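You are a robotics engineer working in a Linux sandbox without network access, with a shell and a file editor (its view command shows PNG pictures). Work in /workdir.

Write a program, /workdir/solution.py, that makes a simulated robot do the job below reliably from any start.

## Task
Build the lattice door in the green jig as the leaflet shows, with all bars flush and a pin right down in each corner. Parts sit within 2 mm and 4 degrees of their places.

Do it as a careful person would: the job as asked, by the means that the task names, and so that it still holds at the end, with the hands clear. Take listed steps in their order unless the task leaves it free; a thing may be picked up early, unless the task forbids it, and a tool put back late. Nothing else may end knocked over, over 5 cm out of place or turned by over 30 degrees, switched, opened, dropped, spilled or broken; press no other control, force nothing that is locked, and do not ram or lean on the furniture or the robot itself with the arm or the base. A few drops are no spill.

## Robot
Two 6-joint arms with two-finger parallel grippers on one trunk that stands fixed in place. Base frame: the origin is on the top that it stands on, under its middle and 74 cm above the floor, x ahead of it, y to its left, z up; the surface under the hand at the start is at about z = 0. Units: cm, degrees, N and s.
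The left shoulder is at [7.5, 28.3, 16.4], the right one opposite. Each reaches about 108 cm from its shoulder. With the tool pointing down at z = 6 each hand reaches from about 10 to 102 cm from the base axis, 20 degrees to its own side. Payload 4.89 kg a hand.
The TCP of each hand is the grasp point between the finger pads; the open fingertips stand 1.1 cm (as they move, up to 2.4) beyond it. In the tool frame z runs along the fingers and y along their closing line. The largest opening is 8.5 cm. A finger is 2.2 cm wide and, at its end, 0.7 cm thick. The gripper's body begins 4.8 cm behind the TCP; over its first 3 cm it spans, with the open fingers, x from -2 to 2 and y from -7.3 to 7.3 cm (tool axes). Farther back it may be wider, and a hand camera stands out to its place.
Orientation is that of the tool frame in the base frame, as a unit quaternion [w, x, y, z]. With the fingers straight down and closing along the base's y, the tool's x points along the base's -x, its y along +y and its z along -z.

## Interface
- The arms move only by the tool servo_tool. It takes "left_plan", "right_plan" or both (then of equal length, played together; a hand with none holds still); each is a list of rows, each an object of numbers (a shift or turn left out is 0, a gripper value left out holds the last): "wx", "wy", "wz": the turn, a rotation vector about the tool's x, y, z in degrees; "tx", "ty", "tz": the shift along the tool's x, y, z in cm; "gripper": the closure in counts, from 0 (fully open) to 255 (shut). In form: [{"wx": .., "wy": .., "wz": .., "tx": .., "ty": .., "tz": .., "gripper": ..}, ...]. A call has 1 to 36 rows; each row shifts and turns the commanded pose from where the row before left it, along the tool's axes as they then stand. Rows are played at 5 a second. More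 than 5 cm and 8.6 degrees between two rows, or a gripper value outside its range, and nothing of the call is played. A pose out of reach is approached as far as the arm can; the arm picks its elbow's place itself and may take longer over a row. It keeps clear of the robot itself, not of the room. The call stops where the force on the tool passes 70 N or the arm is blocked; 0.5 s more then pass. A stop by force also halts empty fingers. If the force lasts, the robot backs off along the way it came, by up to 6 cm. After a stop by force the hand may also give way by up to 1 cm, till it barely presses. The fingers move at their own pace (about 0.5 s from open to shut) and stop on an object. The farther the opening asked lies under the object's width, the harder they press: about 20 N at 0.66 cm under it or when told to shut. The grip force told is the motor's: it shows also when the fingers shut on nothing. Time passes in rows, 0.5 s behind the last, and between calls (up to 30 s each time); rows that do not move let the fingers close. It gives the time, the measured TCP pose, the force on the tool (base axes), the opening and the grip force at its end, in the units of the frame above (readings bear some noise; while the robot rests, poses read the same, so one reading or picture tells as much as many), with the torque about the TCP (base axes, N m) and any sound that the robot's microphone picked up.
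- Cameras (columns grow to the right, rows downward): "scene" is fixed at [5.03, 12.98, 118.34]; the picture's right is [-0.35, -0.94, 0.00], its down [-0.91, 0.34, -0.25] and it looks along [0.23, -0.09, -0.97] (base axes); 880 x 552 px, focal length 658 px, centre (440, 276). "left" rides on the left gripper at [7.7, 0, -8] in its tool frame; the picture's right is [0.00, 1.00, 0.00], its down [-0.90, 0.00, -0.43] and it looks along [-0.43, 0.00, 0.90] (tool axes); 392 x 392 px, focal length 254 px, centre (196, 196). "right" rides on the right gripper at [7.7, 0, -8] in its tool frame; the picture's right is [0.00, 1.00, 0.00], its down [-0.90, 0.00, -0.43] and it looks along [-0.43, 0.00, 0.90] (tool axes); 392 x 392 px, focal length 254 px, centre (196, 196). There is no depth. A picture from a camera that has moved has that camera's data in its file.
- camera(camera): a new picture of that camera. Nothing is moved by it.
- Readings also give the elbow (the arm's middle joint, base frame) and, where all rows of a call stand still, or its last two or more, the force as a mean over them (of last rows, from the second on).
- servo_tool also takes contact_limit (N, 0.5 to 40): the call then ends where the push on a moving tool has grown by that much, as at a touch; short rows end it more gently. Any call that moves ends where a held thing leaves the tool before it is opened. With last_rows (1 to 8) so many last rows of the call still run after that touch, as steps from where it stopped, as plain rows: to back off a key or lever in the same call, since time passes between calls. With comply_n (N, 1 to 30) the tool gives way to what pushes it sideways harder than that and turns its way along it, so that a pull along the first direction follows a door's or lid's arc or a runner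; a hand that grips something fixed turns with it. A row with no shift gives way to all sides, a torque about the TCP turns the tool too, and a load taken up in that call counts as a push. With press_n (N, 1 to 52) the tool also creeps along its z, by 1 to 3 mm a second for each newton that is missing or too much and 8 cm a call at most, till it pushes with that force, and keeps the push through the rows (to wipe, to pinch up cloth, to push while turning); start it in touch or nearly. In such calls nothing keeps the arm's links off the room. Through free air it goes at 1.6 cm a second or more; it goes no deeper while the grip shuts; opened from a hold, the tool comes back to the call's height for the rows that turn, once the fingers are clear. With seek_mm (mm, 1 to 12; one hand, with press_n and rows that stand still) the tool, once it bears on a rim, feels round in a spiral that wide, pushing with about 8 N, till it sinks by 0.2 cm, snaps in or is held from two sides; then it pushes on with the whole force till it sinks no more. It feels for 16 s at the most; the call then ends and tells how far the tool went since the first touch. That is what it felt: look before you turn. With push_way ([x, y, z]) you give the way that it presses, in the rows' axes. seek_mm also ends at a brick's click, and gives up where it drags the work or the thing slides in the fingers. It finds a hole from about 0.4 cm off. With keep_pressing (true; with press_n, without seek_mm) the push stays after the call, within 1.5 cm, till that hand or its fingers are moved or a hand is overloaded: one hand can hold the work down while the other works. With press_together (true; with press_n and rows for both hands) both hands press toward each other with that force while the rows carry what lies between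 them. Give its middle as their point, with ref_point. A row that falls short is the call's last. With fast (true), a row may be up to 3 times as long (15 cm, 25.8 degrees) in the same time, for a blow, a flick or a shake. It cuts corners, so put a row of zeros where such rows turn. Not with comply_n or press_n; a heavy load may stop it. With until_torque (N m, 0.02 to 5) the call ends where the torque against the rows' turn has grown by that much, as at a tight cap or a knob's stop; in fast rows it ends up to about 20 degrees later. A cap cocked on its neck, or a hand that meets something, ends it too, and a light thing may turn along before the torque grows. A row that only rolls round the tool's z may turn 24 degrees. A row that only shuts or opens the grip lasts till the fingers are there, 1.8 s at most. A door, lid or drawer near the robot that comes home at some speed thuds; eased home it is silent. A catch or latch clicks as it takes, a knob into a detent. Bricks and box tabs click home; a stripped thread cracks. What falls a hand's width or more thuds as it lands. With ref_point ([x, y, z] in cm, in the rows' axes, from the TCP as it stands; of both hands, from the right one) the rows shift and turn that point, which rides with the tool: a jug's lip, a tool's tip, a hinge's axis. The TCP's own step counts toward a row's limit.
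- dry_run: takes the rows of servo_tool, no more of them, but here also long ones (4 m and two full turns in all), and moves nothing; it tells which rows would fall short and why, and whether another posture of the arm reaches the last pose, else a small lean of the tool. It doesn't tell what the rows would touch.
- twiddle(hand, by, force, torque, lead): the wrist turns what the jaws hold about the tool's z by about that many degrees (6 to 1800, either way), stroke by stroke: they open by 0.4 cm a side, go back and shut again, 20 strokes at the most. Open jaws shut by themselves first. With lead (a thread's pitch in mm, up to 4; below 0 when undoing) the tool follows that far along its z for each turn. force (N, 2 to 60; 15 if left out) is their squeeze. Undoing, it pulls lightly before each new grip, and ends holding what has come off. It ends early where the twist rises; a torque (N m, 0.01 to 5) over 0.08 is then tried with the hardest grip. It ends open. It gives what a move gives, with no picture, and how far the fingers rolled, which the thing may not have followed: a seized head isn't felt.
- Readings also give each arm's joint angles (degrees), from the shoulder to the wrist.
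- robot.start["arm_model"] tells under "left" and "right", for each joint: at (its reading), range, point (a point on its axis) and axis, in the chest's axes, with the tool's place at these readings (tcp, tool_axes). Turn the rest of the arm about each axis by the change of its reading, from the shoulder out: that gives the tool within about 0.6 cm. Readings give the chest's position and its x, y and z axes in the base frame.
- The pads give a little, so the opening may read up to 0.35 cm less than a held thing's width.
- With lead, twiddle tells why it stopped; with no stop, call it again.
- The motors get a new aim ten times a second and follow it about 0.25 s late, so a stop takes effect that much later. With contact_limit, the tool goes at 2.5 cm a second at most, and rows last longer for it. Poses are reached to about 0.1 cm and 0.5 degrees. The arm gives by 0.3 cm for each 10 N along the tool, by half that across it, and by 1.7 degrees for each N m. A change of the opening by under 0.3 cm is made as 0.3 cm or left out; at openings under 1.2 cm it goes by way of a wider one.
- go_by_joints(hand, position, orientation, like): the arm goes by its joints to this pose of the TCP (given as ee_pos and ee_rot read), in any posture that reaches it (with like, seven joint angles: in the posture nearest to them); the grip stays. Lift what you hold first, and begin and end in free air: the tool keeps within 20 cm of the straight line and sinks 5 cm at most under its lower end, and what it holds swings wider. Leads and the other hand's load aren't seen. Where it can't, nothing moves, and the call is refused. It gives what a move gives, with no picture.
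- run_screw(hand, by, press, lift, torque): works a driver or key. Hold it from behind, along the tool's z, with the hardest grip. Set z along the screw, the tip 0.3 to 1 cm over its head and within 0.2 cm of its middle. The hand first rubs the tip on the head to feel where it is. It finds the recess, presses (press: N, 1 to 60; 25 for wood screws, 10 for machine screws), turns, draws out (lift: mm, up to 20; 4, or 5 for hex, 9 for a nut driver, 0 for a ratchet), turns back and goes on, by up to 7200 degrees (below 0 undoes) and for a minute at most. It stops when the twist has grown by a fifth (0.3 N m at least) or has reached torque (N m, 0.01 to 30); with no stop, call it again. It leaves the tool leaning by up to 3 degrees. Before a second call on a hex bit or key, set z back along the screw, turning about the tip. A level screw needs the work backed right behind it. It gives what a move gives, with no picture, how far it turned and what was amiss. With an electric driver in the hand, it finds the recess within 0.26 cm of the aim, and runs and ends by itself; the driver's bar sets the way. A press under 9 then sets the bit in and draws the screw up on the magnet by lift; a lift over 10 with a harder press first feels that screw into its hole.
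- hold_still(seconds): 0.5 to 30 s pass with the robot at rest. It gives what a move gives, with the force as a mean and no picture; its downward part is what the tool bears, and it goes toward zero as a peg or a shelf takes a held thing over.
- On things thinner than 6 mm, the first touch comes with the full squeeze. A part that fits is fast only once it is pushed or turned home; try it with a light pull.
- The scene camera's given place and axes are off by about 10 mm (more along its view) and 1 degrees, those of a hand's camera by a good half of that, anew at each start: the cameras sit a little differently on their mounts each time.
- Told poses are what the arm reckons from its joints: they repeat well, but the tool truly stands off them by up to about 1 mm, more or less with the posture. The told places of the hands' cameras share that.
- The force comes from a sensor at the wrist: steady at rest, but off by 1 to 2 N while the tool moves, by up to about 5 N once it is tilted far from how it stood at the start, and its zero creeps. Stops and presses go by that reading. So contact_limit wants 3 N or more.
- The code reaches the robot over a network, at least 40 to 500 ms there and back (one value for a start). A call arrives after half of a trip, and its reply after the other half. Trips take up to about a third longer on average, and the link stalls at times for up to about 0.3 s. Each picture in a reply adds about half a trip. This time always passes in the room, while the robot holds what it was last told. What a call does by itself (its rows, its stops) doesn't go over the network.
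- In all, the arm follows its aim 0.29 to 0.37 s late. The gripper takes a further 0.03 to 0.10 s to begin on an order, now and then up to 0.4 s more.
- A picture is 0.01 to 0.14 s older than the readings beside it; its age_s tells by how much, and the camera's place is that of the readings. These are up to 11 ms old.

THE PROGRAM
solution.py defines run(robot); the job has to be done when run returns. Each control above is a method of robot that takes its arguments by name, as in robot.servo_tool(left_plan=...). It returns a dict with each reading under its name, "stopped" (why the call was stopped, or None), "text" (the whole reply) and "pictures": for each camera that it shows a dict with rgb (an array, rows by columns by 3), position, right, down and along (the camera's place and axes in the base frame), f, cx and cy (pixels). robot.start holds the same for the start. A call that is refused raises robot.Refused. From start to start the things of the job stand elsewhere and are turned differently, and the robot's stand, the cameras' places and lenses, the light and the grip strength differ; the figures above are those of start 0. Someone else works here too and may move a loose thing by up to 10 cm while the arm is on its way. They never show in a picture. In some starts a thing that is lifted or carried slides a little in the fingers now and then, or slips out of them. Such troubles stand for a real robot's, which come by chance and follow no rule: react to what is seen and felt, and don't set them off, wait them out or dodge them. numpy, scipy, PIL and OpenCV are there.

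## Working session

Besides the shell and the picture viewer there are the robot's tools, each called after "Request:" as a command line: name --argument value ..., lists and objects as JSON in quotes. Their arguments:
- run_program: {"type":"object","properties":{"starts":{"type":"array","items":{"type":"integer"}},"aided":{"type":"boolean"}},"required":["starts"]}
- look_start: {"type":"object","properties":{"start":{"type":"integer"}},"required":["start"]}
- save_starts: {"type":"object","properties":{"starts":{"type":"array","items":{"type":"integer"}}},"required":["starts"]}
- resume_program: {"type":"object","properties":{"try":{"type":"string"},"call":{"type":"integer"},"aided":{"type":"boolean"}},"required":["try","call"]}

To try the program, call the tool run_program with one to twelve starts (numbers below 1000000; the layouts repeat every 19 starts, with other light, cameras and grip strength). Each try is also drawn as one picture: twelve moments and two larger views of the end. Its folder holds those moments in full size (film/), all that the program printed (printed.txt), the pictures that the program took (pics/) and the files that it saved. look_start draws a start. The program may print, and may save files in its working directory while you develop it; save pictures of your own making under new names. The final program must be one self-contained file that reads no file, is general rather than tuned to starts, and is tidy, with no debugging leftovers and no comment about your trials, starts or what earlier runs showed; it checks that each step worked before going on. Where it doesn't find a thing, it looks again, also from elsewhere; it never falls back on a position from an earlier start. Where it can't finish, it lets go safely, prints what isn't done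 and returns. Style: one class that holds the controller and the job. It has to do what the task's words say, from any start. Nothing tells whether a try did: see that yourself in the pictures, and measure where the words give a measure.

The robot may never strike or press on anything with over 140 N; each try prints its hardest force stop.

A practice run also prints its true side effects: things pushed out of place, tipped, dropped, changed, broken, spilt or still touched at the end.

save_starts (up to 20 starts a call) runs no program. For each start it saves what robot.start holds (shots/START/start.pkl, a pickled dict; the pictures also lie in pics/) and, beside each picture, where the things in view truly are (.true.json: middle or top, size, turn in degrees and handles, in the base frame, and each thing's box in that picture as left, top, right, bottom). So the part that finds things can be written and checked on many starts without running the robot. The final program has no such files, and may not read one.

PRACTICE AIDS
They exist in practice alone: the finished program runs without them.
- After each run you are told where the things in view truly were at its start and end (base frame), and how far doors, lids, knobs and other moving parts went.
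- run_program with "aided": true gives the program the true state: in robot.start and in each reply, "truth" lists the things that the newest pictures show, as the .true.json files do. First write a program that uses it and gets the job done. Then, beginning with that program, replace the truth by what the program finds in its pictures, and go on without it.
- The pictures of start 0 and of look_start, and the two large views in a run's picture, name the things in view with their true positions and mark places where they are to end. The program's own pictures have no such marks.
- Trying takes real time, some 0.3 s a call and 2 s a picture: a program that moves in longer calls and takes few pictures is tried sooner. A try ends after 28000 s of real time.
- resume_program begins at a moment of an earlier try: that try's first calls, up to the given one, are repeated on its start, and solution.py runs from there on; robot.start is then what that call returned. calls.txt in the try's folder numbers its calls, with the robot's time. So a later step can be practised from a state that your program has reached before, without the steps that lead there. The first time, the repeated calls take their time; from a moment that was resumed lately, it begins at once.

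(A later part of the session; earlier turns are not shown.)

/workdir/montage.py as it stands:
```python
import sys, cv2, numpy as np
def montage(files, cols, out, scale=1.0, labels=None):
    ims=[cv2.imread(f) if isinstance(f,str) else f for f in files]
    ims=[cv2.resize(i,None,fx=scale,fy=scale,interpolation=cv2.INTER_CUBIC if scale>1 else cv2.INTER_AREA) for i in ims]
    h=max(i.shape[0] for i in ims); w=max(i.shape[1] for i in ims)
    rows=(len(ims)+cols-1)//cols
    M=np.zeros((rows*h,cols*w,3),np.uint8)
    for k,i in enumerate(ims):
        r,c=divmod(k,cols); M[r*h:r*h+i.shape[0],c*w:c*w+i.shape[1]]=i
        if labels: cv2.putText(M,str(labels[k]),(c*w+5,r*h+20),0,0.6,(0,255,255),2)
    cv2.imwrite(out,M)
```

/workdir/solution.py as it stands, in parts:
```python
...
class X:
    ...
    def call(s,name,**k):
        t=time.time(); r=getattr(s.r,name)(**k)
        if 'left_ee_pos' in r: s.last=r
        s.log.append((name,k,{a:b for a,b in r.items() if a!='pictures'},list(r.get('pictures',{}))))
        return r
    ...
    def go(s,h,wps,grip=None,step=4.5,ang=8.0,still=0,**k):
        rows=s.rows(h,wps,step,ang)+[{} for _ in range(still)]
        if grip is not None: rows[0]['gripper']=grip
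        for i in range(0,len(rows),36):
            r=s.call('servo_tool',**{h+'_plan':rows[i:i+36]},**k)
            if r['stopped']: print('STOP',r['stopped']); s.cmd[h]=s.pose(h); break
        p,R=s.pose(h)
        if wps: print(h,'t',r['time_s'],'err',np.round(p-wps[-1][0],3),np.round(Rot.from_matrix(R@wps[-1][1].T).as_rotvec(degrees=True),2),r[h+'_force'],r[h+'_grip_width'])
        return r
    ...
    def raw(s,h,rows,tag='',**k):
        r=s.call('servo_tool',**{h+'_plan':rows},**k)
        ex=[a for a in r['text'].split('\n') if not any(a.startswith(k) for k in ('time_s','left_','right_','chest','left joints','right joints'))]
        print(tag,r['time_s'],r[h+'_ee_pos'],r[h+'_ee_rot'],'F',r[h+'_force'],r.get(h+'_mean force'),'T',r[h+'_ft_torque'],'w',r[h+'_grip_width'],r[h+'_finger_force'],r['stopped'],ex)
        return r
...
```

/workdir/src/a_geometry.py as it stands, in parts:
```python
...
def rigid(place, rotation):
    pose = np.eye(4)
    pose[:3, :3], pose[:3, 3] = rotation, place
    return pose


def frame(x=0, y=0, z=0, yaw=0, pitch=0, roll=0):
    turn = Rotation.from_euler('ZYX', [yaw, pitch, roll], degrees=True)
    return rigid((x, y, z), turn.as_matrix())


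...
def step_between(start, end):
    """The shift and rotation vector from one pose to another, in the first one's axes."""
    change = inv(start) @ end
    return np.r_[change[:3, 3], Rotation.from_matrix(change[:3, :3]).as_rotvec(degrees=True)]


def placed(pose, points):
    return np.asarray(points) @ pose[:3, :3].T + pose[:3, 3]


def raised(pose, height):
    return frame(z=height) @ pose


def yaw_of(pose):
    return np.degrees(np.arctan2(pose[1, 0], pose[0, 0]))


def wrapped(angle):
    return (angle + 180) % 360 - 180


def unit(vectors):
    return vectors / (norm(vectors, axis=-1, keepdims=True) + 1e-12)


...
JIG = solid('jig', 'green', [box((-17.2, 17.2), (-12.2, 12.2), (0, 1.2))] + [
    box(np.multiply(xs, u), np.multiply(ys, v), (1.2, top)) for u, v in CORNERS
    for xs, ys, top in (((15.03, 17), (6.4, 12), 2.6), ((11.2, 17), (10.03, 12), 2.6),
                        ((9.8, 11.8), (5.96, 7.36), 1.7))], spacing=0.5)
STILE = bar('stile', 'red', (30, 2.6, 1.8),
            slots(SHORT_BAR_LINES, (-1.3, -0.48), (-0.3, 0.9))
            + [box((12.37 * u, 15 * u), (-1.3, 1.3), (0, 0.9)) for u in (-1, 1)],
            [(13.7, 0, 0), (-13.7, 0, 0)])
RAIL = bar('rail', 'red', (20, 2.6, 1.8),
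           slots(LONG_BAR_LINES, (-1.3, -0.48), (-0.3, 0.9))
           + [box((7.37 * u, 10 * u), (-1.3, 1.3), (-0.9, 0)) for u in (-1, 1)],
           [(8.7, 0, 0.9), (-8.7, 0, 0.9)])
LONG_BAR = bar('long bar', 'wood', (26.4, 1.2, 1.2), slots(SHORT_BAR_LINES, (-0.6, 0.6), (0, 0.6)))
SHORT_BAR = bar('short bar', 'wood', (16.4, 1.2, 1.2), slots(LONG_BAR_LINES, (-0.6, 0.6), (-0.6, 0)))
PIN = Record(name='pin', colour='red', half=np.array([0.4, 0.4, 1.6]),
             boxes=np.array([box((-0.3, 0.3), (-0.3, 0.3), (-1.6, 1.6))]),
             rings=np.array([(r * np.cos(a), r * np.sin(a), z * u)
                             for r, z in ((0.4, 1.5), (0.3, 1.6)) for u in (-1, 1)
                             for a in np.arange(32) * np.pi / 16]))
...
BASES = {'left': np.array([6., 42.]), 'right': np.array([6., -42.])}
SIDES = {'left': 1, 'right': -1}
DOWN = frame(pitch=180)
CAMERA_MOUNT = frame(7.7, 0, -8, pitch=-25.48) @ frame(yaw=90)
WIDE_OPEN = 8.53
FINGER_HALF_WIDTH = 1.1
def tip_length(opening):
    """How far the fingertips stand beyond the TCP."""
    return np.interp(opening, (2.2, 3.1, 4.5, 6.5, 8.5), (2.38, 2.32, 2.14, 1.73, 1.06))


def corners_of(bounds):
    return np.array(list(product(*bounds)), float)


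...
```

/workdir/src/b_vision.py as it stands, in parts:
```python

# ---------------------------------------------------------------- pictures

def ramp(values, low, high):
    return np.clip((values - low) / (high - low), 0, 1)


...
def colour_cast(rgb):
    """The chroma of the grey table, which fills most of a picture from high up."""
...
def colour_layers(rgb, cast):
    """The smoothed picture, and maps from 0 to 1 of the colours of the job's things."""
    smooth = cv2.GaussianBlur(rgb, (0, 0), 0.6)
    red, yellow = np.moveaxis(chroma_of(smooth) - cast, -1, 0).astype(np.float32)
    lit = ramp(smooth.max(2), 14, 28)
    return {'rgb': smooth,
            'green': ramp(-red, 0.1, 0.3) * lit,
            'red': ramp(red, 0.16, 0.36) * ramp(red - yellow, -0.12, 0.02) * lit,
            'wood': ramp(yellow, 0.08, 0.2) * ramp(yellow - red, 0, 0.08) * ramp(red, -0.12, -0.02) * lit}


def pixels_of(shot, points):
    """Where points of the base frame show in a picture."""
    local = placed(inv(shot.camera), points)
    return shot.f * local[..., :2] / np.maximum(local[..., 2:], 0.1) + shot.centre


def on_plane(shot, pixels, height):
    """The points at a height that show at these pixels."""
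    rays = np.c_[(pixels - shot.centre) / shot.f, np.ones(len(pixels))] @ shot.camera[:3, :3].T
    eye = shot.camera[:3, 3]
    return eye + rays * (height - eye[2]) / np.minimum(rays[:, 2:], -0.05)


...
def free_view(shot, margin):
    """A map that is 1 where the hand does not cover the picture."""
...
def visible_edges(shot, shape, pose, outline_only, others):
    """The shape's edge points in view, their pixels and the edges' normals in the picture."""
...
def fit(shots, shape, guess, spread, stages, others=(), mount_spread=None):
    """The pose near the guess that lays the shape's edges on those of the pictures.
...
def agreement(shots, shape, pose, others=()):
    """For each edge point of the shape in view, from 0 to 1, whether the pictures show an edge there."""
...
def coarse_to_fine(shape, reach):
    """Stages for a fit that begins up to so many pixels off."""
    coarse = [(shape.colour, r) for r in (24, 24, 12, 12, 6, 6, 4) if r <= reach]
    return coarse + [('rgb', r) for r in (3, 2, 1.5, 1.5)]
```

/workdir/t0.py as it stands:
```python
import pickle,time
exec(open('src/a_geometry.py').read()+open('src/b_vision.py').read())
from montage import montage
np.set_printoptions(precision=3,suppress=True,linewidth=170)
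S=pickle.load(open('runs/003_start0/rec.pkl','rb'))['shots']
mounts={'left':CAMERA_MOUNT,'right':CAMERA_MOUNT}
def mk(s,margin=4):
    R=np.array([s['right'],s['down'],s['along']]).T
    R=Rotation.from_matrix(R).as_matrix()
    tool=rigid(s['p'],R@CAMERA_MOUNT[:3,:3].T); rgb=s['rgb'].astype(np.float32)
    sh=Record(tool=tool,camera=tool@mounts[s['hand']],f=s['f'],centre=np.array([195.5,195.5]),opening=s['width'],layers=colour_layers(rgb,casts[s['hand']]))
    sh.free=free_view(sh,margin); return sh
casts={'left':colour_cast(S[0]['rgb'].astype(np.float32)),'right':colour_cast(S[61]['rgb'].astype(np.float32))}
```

```bash
cd /workdir && python - <<'E'
import re
s=open('src/b_vision.py').read()
s=s.replace("'red': ramp(red, 0.16, 0.36) * ramp(red - yellow, -0.12, 0.02) * lit,","'red': ramp(red, 0.11, 0.26) * ramp(red - yellow, -0.12, -0.02) * lit,")
s=s.replace("ramp(yellow - red, 0, 0.08)","ramp(yellow - red, 0.02, 0.1)")
open('src/b_vision.py','w').write(s)
E
cat > src/c_find.py <<'E'


# ---------------------------------------------------------------- finding things

CELL = 0.2


def ground_grid(middle, radius, height, yaw=0):
    steps = np.arange(-radius, radius + CELL / 2, CELL)
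    cells = np.stack(np.broadcast_arrays(steps[:, None], steps[None], 0.), -1)
    return placed(frame(middle[0], middle[1], height, yaw), cells)


def clear_of(shot, things):
    """The shot's free view, less what these things cover."""
    covered = np.zeros(shot.free.shape, np.uint8)
    for shape, pose in things:
        for bounds in shape.boxes[shape.boxes[:, 2, 0] > 0] if shape is JIG else shape.boxes:
            points = placed(pose, corners_of(bounds))
            if placed(inv(shot.camera), points)[:, 2].min() > 1:
                cv2.fillConvexPoly(covered, cv2.convexHull(pixels_of(shot, points).round().astype(np.int32)), 1)
    return shot.free * (1 - cv2.dilate(covered, np.ones((3, 3))))


def top_view(shots, colour, cells, known=()):
    """For each cell, from -1 to 1, whether the pictures show the colour there; 0 if none shows it."""
    total, weight = np.zeros(cells.shape[:2]), np.full(cells.shape[:2], 1e-9)
    for shot in shots:
        pixels = pixels_of(shot, cells).astype(np.float32)
        steepness = unit(shot.camera[:3, 3] - cells)[..., 2]
        share = cv2.remap(clear_of(shot, known), pixels, None, cv2.INTER_NEAREST) * steepness ** 6
        total += share * (2 * cv2.remap(shot.layers[colour], pixels, None, cv2.INTER_LINEAR) - 1)
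        weight += share
    return (total / weight).astype(np.float32)


def find_jig(shots):
    """The rough pose of the green plate, or None."""
    cells = ground_grid((35, 0), 55, 1.2)
    green = cv2.morphologyEx(np.uint8(top_view(shots, 'green', cells) > 0), cv2.MORPH_OPEN, np.ones((7, 7)))
    labels, count = ndimage.label(green)
    for label in range(1, count + 1):
        (x, y), sides, angle = cv2.minAreaRect(cells[labels == label][:, :2].astype(np.float32))
        if np.abs(np.sort(sides)[::-1] - 2 * JIG.half[:2]).max() < 2.5:
            return frame(x, y, yaw=(angle + 90 * (sides[1] > sides[0])) % 180)
    return None


def find_bars(shots, shape, middle, radius, known):
    """Rough poses of bars of this shape round a place, with scores, the likeliest first."""
    cells = ground_grid(middle, radius + shape.half[0], 2 * shape.half[2])
    view = top_view(shots, shape.colour, cells, known)
    size, centre = len(view), (len(view) - 1) / 2
    length, width = (2 * np.round(shape.half[:2] / CELL - 0.51).astype(int) + 1).tolist()
    best, best_yaw = np.full(view.shape, -1.), np.zeros(view.shape)
    for yaw in np.arange(-90, 90, 1.5):
        turn = cv2.getRotationMatrix2D((centre, centre), -yaw, 1)
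        turned = cv2.warpAffine(view, turn, (size, size))
        strips = cv2.blur(np.maximum(turned, 0), (3, length))
        beside = np.roll(strips, width // 2 + 3, 1) + np.roll(strips, -(width // 2 + 3), 1)
        score = cv2.blur(turned, (width, length)) - 0.5 * beside
        score = cv2.warpAffine(score, turn, (size, size), flags=cv2.WARP_INVERSE_MAP | cv2.INTER_LINEAR)
        best_yaw[score > best] = yaw
        best = np.maximum(best, score)
    found = []
    while best.max() > 0.1 and len(found) < 10:
        at = np.unravel_index(best.argmax(), best.shape)
        pose = frame(*cells[at][:2], shape.half[2], best_yaw[at])
        found.append((best[at], pose))
        best[(np.abs(placed(inv(pose), cells)[..., :2]) < shape.half[:2] + (0, 0.6)).all(-1)] = -1
    return found


def find_pins(shots, known):
    """Rough poses of pins, with scores, the likeliest first."""
    spots = []
    for shot in shots:
        labels, count = ndimage.label(shot.layers['red'] * clear_of(shot, known) > 0.5)
        for label in range(1, count + 1):
            pixels = np.argwhere(labels == label)[:, ::-1]
            place = on_plane(shot, pixels.mean(0)[None], 2)[0]
            area = len(pixels) * (placed(inv(shot.camera), place)[2] / shot.f) ** 2
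            if 0.25 < area < 5 and len(pixels) > 6:
                spots.append(place)
    found = []
    for spot in spots:
        cells = ground_grid(spot, 1.6, 0)
        lying = top_view(shots, 'red', cells + (0, 0, 0.4), known)
        standing = np.mean([top_view(shots, 'red', cells + (0, 0, z), known) for z in (2, 2.8)], axis=0)
        score = cv2.blur(np.maximum(lying, standing), (3, 3))
        at = np.unravel_index(score.argmax(), score.shape)
        found.append(((score[at] + 1) / 2, frame(*cells[at][:2], PIN.half[2])))
    distinct = []
    for score, pose in sorted(found, key=lambda pair: -pair[0]):
        if all(norm(pose[:2, 3] - other[:2, 3]) > 1.5 for _, other in distinct):
            distinct.append((score, pose))
    return distinct
E
cat > src/d_motion.py <<'E'


# ---------------------------------------------------------------- planning moves

def wrist_of(hand, tools):
    """For tool poses, the wrist's distance from the arm's base axis and the arm's heading."""
    offset = tools[..., :2, 3] - 24.2 * tools[..., :2, 2] - BASES[hand]
    radius = norm(offset, axis=-1)
    swing = np.arcsin(np.minimum(13.3 / np.maximum(radius, 1e-6), 1))
    return radius, np.degrees(np.arctan2(offset[..., 1], offset[..., 0]) + SIDES[hand] * swing)


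def unwound(hand, tool):
    """A tool pose as its place, its yaw as the wrist's joint has to reach it, and its lean."""
    x, y, z, w = Rotation.from_matrix((tool @ DOWN)[:3, :3]).as_quat()
    heading = wrist_of(hand, tool)[1]
    yaw = heading + wrapped(np.degrees(2 * np.arctan2(z, w)) - heading)
    lean = step_between(frame(yaw=yaw), tool @ DOWN)[3:5]
    return np.r_[tool[:3, 3], yaw, lean]


def wound(states):
    """The tool poses for rows of such six numbers."""
    turns = (Rotation.from_euler('z', states[:, 3:4], degrees=True)
             * Rotation.from_rotvec(np.c_[states[:, 4:], np.zeros(len(states))], degrees=True))
    tools = np.tile(np.eye(4), (len(states), 1, 1))
    tools[:, :3, :3], tools[:, :3, 3] = turns.as_matrix(), states[:, :3]
    return tools @ DOWN


def path_through(states, stride=4.0, turn=8.0):
    """Tool poses, one for each row, from the first state on through the others."""
    dense = []
    for start, end in zip(states, states[1:]):
        change = end - start
        count = int(np.ceil(max(norm(change[:3]) / stride, norm(change[3:]) / turn, 1e-3)))
        dense += list(np.linspace(start, end, count + 1)[1:])
    return wound(np.array(dense))


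def rows_for(start, tools):
    steps = [step_between(a, b) for a, b in zip([start, *tools], tools)]
    return [dict(zip(('tx', 'ty', 'tz', 'wx', 'wy', 'wz'), step.tolist())) for step in steps]


def hand_balls(opening):
    """Balls (x, y, z, radius) in the tool's frame that stand for the hand and its camera."""
    side, tip = opening / 2, tip_length(opening)
    pairs = [(0.6, side + 0.3, tip - 0.5, 0.5), (-0.6, side + 0.3, tip - 0.5, 0.5), (0, side + 1.2, -3, 1.6),
             (0, max(side + 1.3, 3.8), -6.5, 2), (8, 1, -9.5, 2.3)]
    trunk = [(0, 0, z, 4.3) for z in (-11, -15, -19, -24)]
    return np.r_[pairs, np.multiply(pairs, (1, -1, 1, 1)), trunk]


def part_balls(shape, held):
    """Balls in the tool's frame that stand for a held part."""
    axis = np.argmax(shape.half)
    radius = np.delete(shape.half, axis).min()
    middles = np.outer(np.linspace(-1, 1, 9) * (shape.half[axis] - radius), np.eye(3)[axis])
    return np.c_[placed(held, middles), np.full(9, radius)]


def gap_to_rod(points, start, end, radius):
    start, way = np.asarray(start, float), np.subtract(end, start)
    share = np.clip(((points - start) * way).sum(-1) / (way * way).sum(-1), 0, 1)
    return norm(points - start - share[..., None] * way, axis=-1) - radius


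def gap_to_robot(hand, tools, points):
    """Distances from points (a row for each tool pose) to the arms' bases, the shoulder and the mast."""
    turn = np.radians(wrist_of(hand, tools)[1] - 90 * SIDES[hand])
    shoulder = np.r_[BASES[hand], 16.4]
    joint = shoulder + 14 * np.c_[np.cos(turn), np.sin(turn), 0 * turn][:, None]
    rods = [((*base, 0), (*base, 17), 7) for base in BASES.values()]
    rods += [(shoulder, joint, 6.3), ((0, 0, 0), (0, 0, 8), 4.5), ((-11, 0, 12), (5.5, 0, 12), 3),
             ((0, -2.7, 11), (-16, -2.7, 78), 2)]
    return np.min([gap_to_rod(points, *rod) for rod in rods], axis=0)


def gap_to_leaflet(leaflet, points):
    """Distances from points to the leaning leaflet, whose frame lies in the middle of its lower edge."""
    back, side, up = np.moveaxis(placed(inv(leaflet), points), -1, 0)
    return np.max([0.5 * up - 0.866 * back, np.abs(side) - 21, up - 26.5], axis=0)


def room(hand, tools, balls, leaflet):
    """For each tool pose, how much room is left round the balls and within the arm's reach."""
    points = np.einsum('nij,mj->nmi', tools[:, :3, :3], balls[:, :3]) + tools[:, None, :3, 3]
    gaps = np.minimum(gap_to_robot(hand, tools, points), gap_to_leaflet(leaflet, points)) - balls[:, 3]
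    radius, heading = wrist_of(hand, tools)
    return np.min([gaps.min(1), radius - 21, 88 - radius], axis=0)


def route(hand, start, goal, balls, leaflet):
    """The tool poses of a short way from start to goal that keeps clear of things."""
    first, last = unwound(hand, start), unwound(hand, goal)
    wanted = min(2, room(hand, np.array([start, goal]), balls, leaflet).min() - 0.2)
    ways = [[first, last]]
    for x, y, shares in product(range(16, 57, 8), range(-72, 73, 8), ((0, 0), (0, 1), (0.5, 0.5), (1, 1))):
        ways.append([first, *(np.r_[x, y, (first + share * (last - first))[2:]] for share in shares), last])

    def duration(way):
        changes = np.diff(way, axis=0)
        return np.hypot(norm(changes[:, :3], axis=1) / 4, norm(changes[:, 3:], axis=1) / 8).sum()

    best_room, best_way = -np.inf, None
    for way in sorted(ways, key=duration):
        least = room(hand, path_through(way, 2, 5), balls, leaflet).min()
        if least > best_room:
            best_room, best_way = least, way
        if least >= wanted:
            break
    return path_through(best_way)


def view_pose(target, distance, yaw, pitch):
    """The tool pose from which the camera has the target in the middle of its picture."""
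    return frame(*target, yaw, pitch) @ DOWN @ rigid(-placed(CAMERA_MOUNT, (0, 0, distance)), np.eye(3))
E
cat > src/e_job.py <<'E'


# ---------------------------------------------------------------- the job

PARKING = {'left': frame(38, 54, 38) @ DOWN, 'right': frame(38, -54, 38) @ DOWN}
SURVEY = {'left': [(30, 12), (46, 32), (28, 40), (42, 60), (22, 66)],
          'right': [(44, 18), (18, 6), (16, -18), (46, -18), (24, -40), (48, -48), (28, -64)]}


class LatticeDoor:
    """The controller of both arms and the job of building the door."""

    def __init__(self, robot):
        self.robot = robot
        self.tool, self.opening = {}, {}
        self.take_in(robot.start)
        self.mount = dict.fromkeys(BASES, CAMERA_MOUNT)
        self.cast, self.jig, self.surveys = {}, {}, {}
        self.leaflet = frame(50, 0)
        self.built = []

    # ------------------------------------------------------------ moving

    def take_in(self, reply):
        for hand in BASES:
            w, x, y, z = reply[f'{hand}_ee_rot']
            self.tool[hand] = rigid(reply[f'{hand}_ee_pos'], Rotation.from_quat((x, y, z, w)).as_matrix())
            self.opening[hand] = reply[f'{hand}_grip_width']
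        return reply

    def play(self, hand, rows, opening=None, **options):
        """Plays rows, in several calls if need be. Returns the last reply."""
        if opening is not None:
            rows = [{**rows[0], 'gripper': round(255 * (1 - opening / WIDE_OPEN))}, *rows[1:]]
        for begin in range(0, len(rows), 36):
            reply = self.take_in(self.robot.servo_tool(**{f'{hand}_plan': rows[begin:begin + 36]}, **options))
            if reply['stopped']:
                break
        return reply

    def is_at(self, hand, goal, within=0.5):
        error = step_between(self.tool[hand], goal)
        return norm(error[:3]) < within and norm(error[3:]) < 4 * within

    def move(self, hand, *goals, stride=4.0, **options):
        """Goes straight through the goals. Tells whether the hand arrived."""
        tools = path_through([unwound(hand, pose) for pose in (self.tool[hand], *goals)], stride)
        self.play(hand, rows_for(self.tool[hand], tools), **options)
        return self.is_at(hand, goals[-1])

    def travel(self, hand, goal, load=(), opening=None):
        """Goes to the goal round whatever is in the way. Tells whether the hand arrived."""
        balls = np.vstack([hand_balls(max(self.opening[hand], opening or 0)), *load])
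        tools = route(hand, self.tool[hand], goal, balls, self.leaflet)
        self.play(hand, rows_for(self.tool[hand], tools), opening)
        return self.is_at(hand, goal)

    def park(self, hand):
        if not self.is_at(hand, PARKING[hand], 2):
            self.travel(hand, PARKING[hand], opening=WIDE_OPEN)

    # ------------------------------------------------------------ looking

    def shoot(self, hand):
        """A new picture of the hand's camera. Its axes tell the tool's more finely than the readings."""
        picture = self.robot.camera(camera=hand)['pictures'][hand]
        axes = Rotation.from_matrix(np.transpose([picture[name] for name in ('right', 'down', 'along')]))
        self.tool[hand] = tool = rigid(self.tool[hand][:3, 3], axes.as_matrix() @ CAMERA_MOUNT[:3, :3].T)
        rgb = np.asarray(picture['rgb'], np.float32)
        if hand not in self.cast:
            self.cast[hand] = colour_cast(rgb)
        shot = Record(tool=tool, camera=tool @ self.mount[hand], opening=self.opening[hand], f=picture['f'],
                      centre=np.array([picture['cx'], picture['cy']]) - 0.5,
                      layers=colour_layers(rgb, self.cast[hand]))
        shot.free = free_view(shot, 3 if hand in self.jig else 16)
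        return shot

    def look(self, hand, target, distance, yaw=None, pitch=10):
        """Takes a picture of the target from the reachable pose that is most like the one asked."""
        if yaw is None:
            yaw = wrist_of(hand, frame(*target))[1]
        choices = sorted(product((0, -30, 30, -60, 60, -90, 90, 135, -135, 180), (0, 12, -12, 24, 36), (0, 6, 12)),
                         key=lambda c: abs(c[0]) / 30 + abs(c[1]) / 10 + c[2] / 4)
        tools = np.array([view_pose(target, distance + c[2], yaw + c[0], pitch + c[1]) for c in choices])
        fits = room(hand, tools, hand_balls(WIDE_OPEN), self.leaflet)
        twists = np.array([unwound(hand, tool)[3] for tool in tools]) - wrist_of(hand, tools)[1]
        fits[np.abs(twists) > 170] = -np.inf
        self.travel(hand, tools[np.argmax(np.minimum(fits, 3))], opening=WIDE_OPEN)
        return self.shoot(hand)

    def touch(self, hand, place, turn, force=4):
        """Presses the shut fingertips on a place from above. Returns the height at which they rest."""
        lowest = turn[:3, :3] @ (0, 0, tip_length(0))
        lowest += turn[:3, 0] * FINGER_HALF_WIDTH * np.clip(-turn[2, 0] * 20, -1, 1)
        resting = rigid(place - lowest, turn[:3, :3])
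        self.move(hand, raised(resting, 1.2), opening=0)
        self.play(hand, [{}] * 12, press_n=force, push_way=(-turn[2, :3]).tolist())
        return self.tool[hand][2, 3] + lowest[2]

    def calibrate(self, hand):
        """Finds the jig, and from views of it the camera's true place on the hand."""
        shots, rough = [], None
        for x, y in ((34, 0), (34, 18), (34, -18), (46, 0), (24, 0)):
            shots.append(self.look(hand, (x, y, 0), 48, 0, 15))
            rough = find_jig(shots)
            if rough is not None:
                break
        else:
            raise RuntimeError('the jig is not to be seen')
        self.leaflet = frame(rough[0, 3] + 17, rough[1, 3])
        shots += [self.look(hand, rough[:3, 3], 33, yaw, 15) for yaw in (-70, 70)]
        for (u, v), yaw in zip(((1, 1), (1, -1), (-1, -1), (-1, 1)), (80, 0, -80, 0)):
            shots.append(self.look(hand, placed(rough, (12.5 * u, 8.5 * v, 1.2)), 19, yaw, 5))
        self.travel(hand, frame(*rough[:2, 3], 8) @ DOWN, opening=0)
        table = self.touch(hand, placed(rough, (0, 0, 1.2)), DOWN) - 1.2
        self.move(hand, raised(self.tool[hand], 8))
        self.jig[hand] = fit(shots, JIG, rough, (3, 3, 0.001, 0.03, 0.03, 3), coarse_to_fine(JIG, 24),
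                             mount_spread=(1, 1, 1, 1, 1, 1))
        self.mount[hand] = inv(shots[0].tool) @ shots[0].camera
        print(hand, 'table', table, step_between(np.eye(4), self.jig[hand]), step_between(CAMERA_MOUNT, self.mount[hand]),
              agreement(shots, JIG, self.jig[hand]).mean())
        self.surveys[hand] = shots[:3]

    def survey(self, hand):
        self.surveys[hand] += [self.look(hand, (x, y, 0), 38, pitch=20) for x, y in SURVEY[hand]]

    def known(self, hand):
        return [(JIG, self.jig[hand])] + [(shape, self.jig[hand] @ place) for shape, place in self.built]

    def run(self):
        for hand in BASES:
            start = self.tool[hand]
            self.move(hand, frame(min(start[0, 3], 42), start[1, 3], 38) @ DOWN)
        for hand, other in (('right', 'left'), ('left', 'right')):
            self.park(other)
            self.calibrate(hand)
            self.survey(hand)
E
cat > src/z_dev.py <<'E'


# ======== development harness
import pickle, json, os, time, traceback
np.set_printoptions(precision=3, suppress=True, linewidth=200)
SHAPES = {s.name: s for s in (JIG, STILE, RAIL, LONG_BAR, SHORT_BAR, PIN)}

class Pk(pickle.Pickler):
    def persistent_id(s, o):
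        if isinstance(o, Record):
            for k, v in SHAPES.items():
                if o is v: return k
class Unpk(pickle.Unpickler):
    def persistent_load(s, k): return SHAPES[k]

class Spy:
    def __init__(s, robot):
        s.r = robot; s.start = robot.start; s.Refused = robot.Refused; s.n = 0; s.log = []; s.t0 = time.time()
    def __getattr__(s, name):
        def call(**k):
            s.n += 1
            try: r = getattr(s.r, name)(**k)
            except Exception as e:
                print('  #%d %s REFUSED %s' % (s.n, name, e)); raise
            h = 'left' if 'left_plan' in k or k.get('hand') == 'left' or k.get('camera') == 'left' else 'right'
            ex = [a for a in r['text'].split('\n') if a and not a.startswith(('time_s', 'left_', 'right_', 'chest', 'left joints', 'right joints'))]
            opts = {a: b for a, b in k.items() if not a.endswith('_plan') and a != 'push_way'}
            if 'left_ee_pos' in r and name != 'dry_run':
                print('  #%d %s[%d] %s t=%.0f p=%s F=%s T=%s w=%s/%s %s %s' % (s.n, h[0], len(k.get(h + '_plan', [])), opts or '', r['time_s'], r[h + '_ee_pos'], r.get(h + '_mean force') or r[h + '_force'], r[h + '_ft_torque'], r[h + '_grip_width'], r[h + '_finger_force'], ('STOPPED ' + r['stopped']) if r['stopped'] else '', ' / '.join(ex)[:260]))
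            elif name == 'dry_run': print('  #%d dry %s' % (s.n, r['text'][:260].replace('\n', ' / ')))
            s.log.append((name, k, {a: b for a, b in r.items()}))
            return r
        return call

class Dev(LatticeDoor):
    shots = []
    def shoot(s, hand):
        shot = super().shoot(hand); shot.n = s.robot.n; shot.hand = hand
        pic = s.robot.log[-1][2]['pictures'][hand]
        s.shots.append(dict(n=shot.n, hand=hand, tool=shot.tool, camera=shot.camera, opening=shot.opening, f=shot.f, rgb=pic['rgb'], cast=s.cast[hand]))
        print('  #%d shot %d' % (shot.n, len(s.shots) - 1))
        return shot
    def snapshot(s, tag):
        st = {k: v for k, v in s.__dict__.items() if k not in ('robot',)}
        st['surveys'] = {h: [Record(**{**x.__dict__, 'layers': {k: v.astype(np.float16) for k, v in x.layers.items() if k != 'rgb'}, 'free': x.free.astype(np.uint8)}) for x in l] for h, l in st['surveys'].items()}
        import gzip
        with gzip.open('state_%d.pkl' % s.robot.n, 'wb', 1) as f: Pk(f).dump(st)
        print('== %s at call %d (real %.0f s)' % (tag, s.robot.n, time.time() - s.robot.t0))
    def restore(s, path):
        import gzip
        st = Unpk(gzip.open(path, 'rb')).load()
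        for l in st['surveys'].values():
            for x in l: x.layers = {k: v.astype(np.float32) for k, v in x.layers.items()}; x.free = x.free.astype(np.float32)
        s.__dict__.update(st); s.take_in(s.robot.start)

def run(robot):
    spy = Spy(robot); job = Dev(spy)
    try:
        experiment(job)
    except Exception:
        traceback.print_exc(); print(traceback.format_exc())
    finally:
        pickle.dump(dict(shots=job.shots, mount=job.mount, jig=job.jig, leaflet=job.leaflet), open('rec.pkl', 'wb'))
        print('real', time.time() - spy.t0, 'calls', spy.n)
E
cat > build.sh <<'E'
#!/bin/bash
cd /workdir
cat src/a_geometry.py src/b_vision.py src/c_find.py src/d_motion.py src/e_job.py > main.py
if [ "$1" = final ]; then cp main.py solution.py; else cat main.py src/z_dev.py ${1:-exp/plain.py} > solution.py; fi
python -m py_compile solution.py
E
chmod +x build.sh; mkdir -p exp; cat > exp/plain.py <<'E'

def experiment(job):
    job.run()
    job.snapshot('end')
E
./build.sh; cat > t.py <<'E'
exec(open('t0.py').read()); exec(open('src/c_find.py').read()+open('src/d_motion.py').read())
sh=[mk(S[i],16) for i in (1,)]; t=time.time(); j=find_jig(sh); print(j,time.time()-t)
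sh=[mk(S[i],3) for i in range(9)]
for shape in (STILE,RAIL,SHORT_BAR,LONG_BAR):
    t=time.time(); print(shape.name,[(round(float(a),2),p[:2,3].round(1),round(yaw_of(p),1)) for a,p in find_bars(sh,shape,(35,10),40,[(JIG,j)])],time.time()-t)
t=time.time();print([(round(float(a),2),p[:2,3].round(1)) for a,p in find_pins([mk(S[i]) for i in range(55,67)],[(JIG,j)])],time.time()-t)
t=time.time(); r=route('left',frame(30,10,8)@DOWN,frame(18,66,8,yaw=120)@DOWN,hand_balls(8),frame(52,10)); print(time.time()-t,r[:,:3,3])
E
python t.py
```

```text
[[ 0.  -1.   0.  35.5]
 [ 1.   0.   0.  10.3]
 [ 0.   0.   1.   0. ]
 [ 0.   0.   0.   1. ]] 0.11663484573364258
stile [(0.71, array([28.8, 32. ]), np.float64(-4.5)), (0.54, array([37. , 37.4]), np.float64(0.0)), (0.38, array([ 44.8, -15.4]), np.float64(-21.0)), (0.17, array([36.8, 39.4]), np.float64(0.0)), (0.16, array([13.8, 33.2]), np.float64(-4.5)), (0.15, array([52. , 37.4]), np.float64(0.0))] 1.4092991352081299
rail [(0.87, array([ 41.2, -14. ]), np.float64(-21.0)), (0.79, array([33.4, 31.6]), np.float64(-4.5)), (0.63, array([23.4, 32.4]), np.float64(-4.5)), (0.56, array([41.8, 37.4]), np.float64(0.0)), (0.49, array([31.8, 37.4]), np.float64(0.0)), (0.32, array([32.2, 39.4]), np.float64(1.5)), (0.16, array([42.4, 39.4]), np.float64(-3.0)), (0.1, array([ 50.6, -17.6]), np.float64(-21.0))] 0.930938720703125
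short bar [(0.73, array([54.6,  6.6]), np.float64(-79.5)), (0.67, array([36.2, 43. ]), np.float64(4.5)), (0.55, array([ 32.6, -22. ]), np.float64(0.0)), (0.37, array([44.4, 43.8]), np.float64(6.0)), (0.31, array([ 25.4, -20.8]), np.float64(-88.5)), (0.26, array([ 24.2, -22.4]), np.float64(81.0)), (0.21, array([ 39.4, -26.2]), np.float64(6.0)), (0.17, array([ 22.2, -26. ]), np.float64(36.0)), (0.16, array([ 22.4, -22.8]), np.float64(85.5)), (0.12, array([42.4, 44.8]), np.float64(18.0))] 0.9859287738800049
long bar [(0.45, array([41.2, 43.4]), np.float64(4.5)), (0.19, array([ 25.4, -25.8]), np.float64(-90.0)), (0.19, array([ 24.2, -25.8]), np.float64(84.0)), (0.13, array([ 34.6, -26.6]), np.float64(6.0)), (0.13, array([45.8, 45. ]), np.float64(12.0)), (0.11, array([ 22.6, -29.2]), np.float64(76.5)), (0.11, array([55.6,  2. ]), np.float64(-78.0)), (0.11, array([69.4,  5. ]), np.float64(82.5)), (0.1, array([ 17.8, -29.2]), np.float64(36.0)), (0.1, array([54.4, 44.8]), np.float64(6.0))] 1.2299809455871582
[(1.0, array([ 19.1, -35.2])), (1.0, array([  9.8, -19.3])), (1.0, array([67.9, 23.2])), (0.99, array([ 12.7, -25.1])), (0.99, array([68.4, 10.6])), (0.88, array([65.9,  7.6])), (0.83, array([ 26.1, -25.3])), (0.82, array([63.7,  2.6])), (0.78, array([ 23.9, -19.6])), (0.74, array([ 23.8, -15.7])), (0.7, array([ 41.4, -15.8]))] 1.812157154083252
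0.034479379653930664 [[30.2  13.8   8.  ]
 [30.4  17.6   8.  ]
 [30.6  21.4   8.  ]
 [30.8  25.2   8.  ]
 [31.   29.    8.  ]
 [31.2  32.8   8.  ]
 [31.4  36.6   8.  ]
 [31.6  40.4   8.  ]
 [31.8  44.2   8.  ]
 [32.   48.    8.  ]
 [32.   48.    8.  ]
 [30.25 50.25  8.  ]
 [28.5  52.5   8.  ]
 [26.75 54.75  8.  ]
 [25.   57.    8.  ]
 [23.25 59.25  8.  ]
 [21.5  61.5   8.  ]
 [19.75 63.75  8.  ]
 [18.   66.    8.  ]]
```

Request:
run_program --starts '[0]'

```text
start 0: the program ran to its end; ended at 97 s after 64 calls; force stops 0; side effects: none; picture: runs/007_start0/film.png
truly, at the start (base frame, cm): long frame stile middle [28.6, 32.2, 0.9], turned 175.0 degrees; short frame rail middle [40.6, -14.2, 0.9], turned -22.0 degrees; long frame stile middle [37.0, 38.0, 0.9], turned 0.0 degrees; short frame rail middle [9.5, -22.0, 0.9], turned 107.0 degrees; long lattice bar middle [41.1, 43.2, 0.6], turned -174.0 degrees; long lattice bar middle [35.8, 48.1, 0.6], turned 2.0 degrees; long lattice bar middle [39.5, 55.0, 0.6], turned -16.0 degrees; short lattice bar middle [34.7, -21.8, 0.6], turned 1.0 degrees; short lattice bar middle [39.5, -26.2, 0.6], turned 6.0 degrees; short lattice bar middle [35.0, -39.6, 0.6], turned 104.0 degrees; short lattice bar middle [54.5, 6.6, 0.6], turned 101.0 degrees; corner pin middle [24.0, -15.6, 2.0], turned -90.0 degrees; corner pin middle [24.0, -19.2, 2.0], turned -90.0 degrees; corner pin middle [26.3, -24.8, 1.6], turned 102.0 degrees; corner pin middle [20.1, -33.5, 1.6], turned -59.0 degrees; leaflet middle [70.5, 15.0, 13.3], turned -90.0 degrees
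truly, at the end (base frame, cm): long frame stile middle [28.6, 32.2, 0.9], turned 175.0 degrees; short frame rail middle [40.6, -14.2, 0.9], turned -22.0 degrees; long frame stile middle [37.0, 38.0, 0.9], turned 0.0 degrees; short frame rail middle [9.5, -22.0, 0.9], turned 107.0 degrees; long lattice bar middle [41.1, 43.2, 0.6], turned -174.0 degrees; long lattice bar middle [35.8, 48.1, 0.6], turned 2.0 degrees; long lattice bar middle [39.5, 55.0, 0.6], turned -16.0 degrees; short lattice bar middle [34.7, -21.8, 0.6], turned 1.0 degrees; short lattice bar middle [39.5, -26.2, 0.6], turned 6.0 degrees; short lattice bar middle [35.0, -39.6, 0.6], turned 104.0 degrees; short lattice bar middle [54.5, 6.6, 0.6], turned 101.0 degrees; corner pin middle [24.0, -15.6, 2.0], turned -90.0 degrees; corner pin middle [24.0, -19.2, 2.0], turned -90.0 degrees; corner pin middle [26.3, -24.8, 1.6], turned 102.0 degrees
0.03, -0.09, 0.0] w=8.53/0.2  
  #27 shot 9
  #28 r[8]  t=44 p=[46.89, -17.76, 27.73] F=[-0.8, -0.8, -0.7] T=[0.09, -0.07, -0.05] w=8.53/0.0  
  #29 shot 10
  #30 r[8]  t=47 p=[24.63, -40.47, 27.6] F=[0.0, -0.4, -0.9] T=[0.09, 0.01, -0.05] w=8.53/0.1  
  #31 shot 11
  #32 r[7]  t=49 p=[48.8, -48.48, 27.7] F=[-0.5, -0.2, -0.8] T=[0.04, -0.05, -0.05] w=8.53/0.1  
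  #33 shot 12
  #34 r[7]  t=52 p=[28.23, -64.84, 27.65] F=[0.1, -0.3, -1.0] T=[0.11, 0.0, -0.03] w=8.53/0.0  
  #35 shot 13
  #36 r[10]  t=55 p=[38.0, -53.97, 38.0] F=[-0.1, -0.4, -0.8] T=[0.07, -0.02, 0.0] w=8.53/0.1  
  #37 l[14]  t=58 p=[30.51, 0.01, 37.52] F=[0.4, -1.1, 1.0] T=[0.14, 0.01, -0.03] w=8.53/0.0  
  #38 shot 14
  #39 l[9]  t=61 p=[35.44, 10.98, 22.66] F=[-0.9, -1.7, 0.6] T=[0.23, -0.15, -0.06] w=8.53/0.0  
  #40 shot 15
  #41 l[18]  t=66 p=[35.45, 9.8, 22.74] F=[1.0, 0.0, -0.4] T=[-0.02, 0.13, 0.0] w=8.53/0.0  
  #42 shot 16
  #43 l[6]  t=68 p=[27.04, 23.17, 10.4] F=[0.5, 0.5, -0.5] T=[-0.06, 0.07, 0.02] w=8.53/0.1  
  #44 shot 17
  #45 l[11]  t=72 p=[44.43, 22.94, 10.41] F=[-0.2, -0.9, 0.0] T=[0.14, -0.04, -0.02] w=8.53/0.0  
  #46 shot 18
  #47 l[10]  t=75 p=[44.21, -2.43, 10.21] F=[-0.5, -0.7, -0.4] T=[0.11, -0.08, -0.02] w=8.53/0.0  
  #48 shot 19
  #49 l[10]  t=78 p=[27.47, -2.13, 10.35] F=[0.7, -0.5, -0.2] T=[0.08, 0.08, 0.0] w=8.53/0.1  
  #50 shot 20
  #51 l[4]  t=80 p=[35.54, 10.42, 8.05] F=[-0.3, -0.6, -0.5] T=[0.09, -0.06, 0.01] w=0.0/16.4  
  #52 l[1]  t=81 p=[35.62, 10.44, 4.8] F=[-0.6, 0.2, 0.1] T=[-0.03, -0.09, 0.01] w=0.0/16.2  
  #53 l[12] {'press_n': 4} t=84 p=[35.65, 10.42, 3.54] F=[-0.42, -0.1, 1.57] T=[0.09, 0.07, 0.0] w=0.0/16.8  
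  #54 l[2]  t=85 p=[35.58, 10.44, 11.39] F=[-0.3, -0.6, -0.4] T=[0.09, -0.04, -0.01] w=0.0/15.9  
left table -0.039999999999999813 [34.958 10.04  -0.     0.002 -0.008 90.005] [-0.425 -0.204  0.244  0.415  0.22  -0.129] 0.918679225887112
  #55 l[5]  t=88 p=[30.72, 11.48, 27.66] F=[0.9, -2.1, 0.6] T=[0.29, 0.08, -0.08] w=8.53/0.0  
  #56 shot 21
  #57 l[7]  t=90 p=[46.81, 32.15, 27.64] F=[1.9, -1.6, 0.7] T=[0.23, 0.18, -0.08] w=8.53/0.0  
  #58 shot 22
  #59 l[5]  t=92 p=[28.83, 40.43, 27.65] F=[2.5, -1.1, -0.1] T=[0.15, 0.32, -0.09] w=8.53/0.0  
  #60 shot 23
  #61 l[7]  t=95 p=[42.6, 60.69, 27.73] F=[1.2, -1.1, -0.2] T=[0.13, 0.14, -0.05] w=8.53/0.0  
  #62 shot 24
  #63 l[6]  t=97 p=[22.07, 66.74, 27.63] F=[0.6, 0.5, -0.5] T=[-0.1, 0.09, -0.01] w=8.53/0.0  
  #64 shot 25
== end at call 64 (real 213 s)
real 212.90059804916382 calls 64
```

```bash
cd /workdir && head -32 runs/007_start0/printed.txt | cut -c1-220; ls runs/007_start0; cat > lib.py <<'E'
import pickle,time,glob,sys
exec(open('/workdir/main.py').read().replace('def run(robot)','def run_(robot)'))
from montage import montage
np.set_printoptions(precision=3,suppress=True,linewidth=190)
def rundir(n): return glob.glob('/workdir/runs/%03d_*'%n)[0]
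def load(n):
    R=pickle.load(open(rundir(n)+'/rec.pkl','rb')); return R
def mk(R,i,calibrated=True,margin=3):
    s=R['shots'][i]; rgb=s['rgb'].astype(np.float32)
    sh=Record(tool=s['tool'],camera=s['tool']@(R['mount'][s['hand']] if calibrated else CAMERA_MOUNT),f=s['f'],centre=np.array([195.5,195.5]),opening=s['opening'],layers=colour_layers(rgb,s['cast']),rgb=s['rgb'],hand=s['hand'])
    sh.free=free_view(sh,margin); return sh
def show(R,idx,cols=5,scale=0.7,out='view/m.png'):
    montage([R['shots'][i]['rgb'][:,:,::-1].copy() for i in idx],cols,out,scale,list(idx))
def overlay(sh,shape,pose,others=(),sc=2):
    im=cv2.resize(sh.rgb[:,:,::-1],None,fx=sc,fy=sc,interpolation=cv2.INTER_CUBIC)
    _,px,n=visible_edges(sh,shape,pose,False,others); a=agreement([sh],shape,pose,others)
    for p,g in zip(px,a): cv2.circle(im,tuple(((p+.5)*sc-.5).round().astype(int).tolist()),1,(0,255,0) if g>.5 else (255,0,255),-1)
    return im
def six(p): return step_between(np.eye(4),p)
E
python -c "
exec(open('lib.py').read())
R=load(7); show(R,[0,1,2,3,7,8,9,10,11,12,13,21,22,23,25])"
```

```text
  #1 l[3]  t=1 p=[42.0, 33.41, 37.96] F=[-0.4, -1.0, -0.3] T=[0.16, -0.06, 0.01] w=8.53/0.1  
  #2 r[4]  t=3 p=[41.94, -13.94, 38.05] F=[0.6, -0.2, -0.2] T=[0.04, 0.11, 0.01] w=8.53/0.0  
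  #3 l[6]  t=5 p=[38.0, 54.06, 38.02] F=[0.2, -0.8, -0.4] T=[0.13, 0.03, -0.01] w=8.53/0.1  
  #4 r[5]  t=7 p=[30.58, -0.03, 37.51] F=[0.1, -0.7, -0.7] T=[0.1, 0.04, -0.04] w=8.53/0.1  
  #5 shot 0
  #6 r[9]  t=10 p=[34.29, 10.98, 22.71] F=[-0.2, -0.2, -0.3] T=[0.06, -0.06, -0.03] w=8.53/0.1  
  #7 shot 1
  #8 r[18]  t=14 p=[34.28, 9.8, 22.72] F=[-0.3, -0.3, -0.4] T=[0.02, -0.02, 0.01] w=8.53/0.1  
  #9 shot 2
  #10 r[6]  t=17 p=[26.99, 21.66, 11.82] F=[0.4, -0.4, -0.2] T=[0.06, 0.04, -0.02] w=8.53/0.1  right hand out of reach, approached as far as the arm can: row 6 (row 6: the arm would meet the other arm; short by 2.4 cm an
  #11 shot 3
  #12 r[10]  t=20 p=[43.34, 22.8, 10.38] F=[-0.5, -0.6, -0.2] T=[0.09, -0.07, -0.02] w=8.53/0.0  
  #13 shot 4
  #14 r[11]  t=23 p=[43.02, -2.38, 10.39] F=[0.4, 0.4, -0.6] T=[-0.06, 0.05, 0.0] w=8.53/0.0  
  #15 shot 5
  #16 r[11]  t=26 p=[26.35, -2.16, 10.32] F=[0.5, -0.5, -0.2] T=[0.08, 0.08, -0.02] w=8.53/0.1  
  #17 shot 6
  #18 r[4]  t=28 p=[34.47, 10.44, 7.98] F=[-0.3, -1.0, -0.5] T=[0.14, -0.07, -0.01] w=0.0/16.7  
  #19 r[1]  t=29 p=[34.46, 10.36, 4.79] F=[-0.3, -0.3, -0.4] T=[0.06, -0.04, 0.01] w=0.0/16.4  
  #20 r[12] {'press_n': 4} t=32 p=[34.47, 10.35, 3.6] F=[0.15, -0.38, 1.59] T=[-0.05, 0.12, 0.02] w=0.0/16.0  
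  #21 r[2]  t=33 p=[34.49, 10.38, 11.44] F=[-0.1, -0.7, -0.6] T=[0.09, -0.01, -0.02] w=0.0/16.6  
right table 0.02000000000000024 [34.985 10.014 -0.     0.003 -0.006 90.006] [-0.056  0.6   -0.614  0.175 -0.461  0.143] 0.9275949205526499
  #22 r[7]  t=36 p=[44.69, 18.6, 27.65] F=[-1.0, -1.4, -0.8] T=[0.14, -0.09, -0.01] w=8.53/0.0  
  #23 shot 7
  #24 r[8]  t=39 p=[18.42, 6.79, 27.66] F=[-0.5, -0.8, -0.9] T=[0.05, -0.03, 0.02] w=8.53/0.0  
  #25 shot 8
  #26 r[7]  t=41 p=[16.69, -17.4, 27.7] F=[-0.8, -0.4, -0.5] T=[0.03, -0.09, 0.0] w=8.53/0.2  
  #27 shot 9
  #28 r[8]  t=44 p=[46.89, -17.76, 27.73] F=[-0.8, -0.8, -0.7] T=[0.09, -0.07, -0.05] w=8.53/0.0  
  #29 shot 10
  #30 r[8]  t=47 p=[24.63, -40.47, 27.6] F=[0.0, -0.4, -0.9] T=[0.09, 0.01, -0.05] w=8.53/0.1  
  #31 shot 11
calls.txt
film
film.png
pics
printed.txt
rec.pkl
solution.py
state_64.pkl
```

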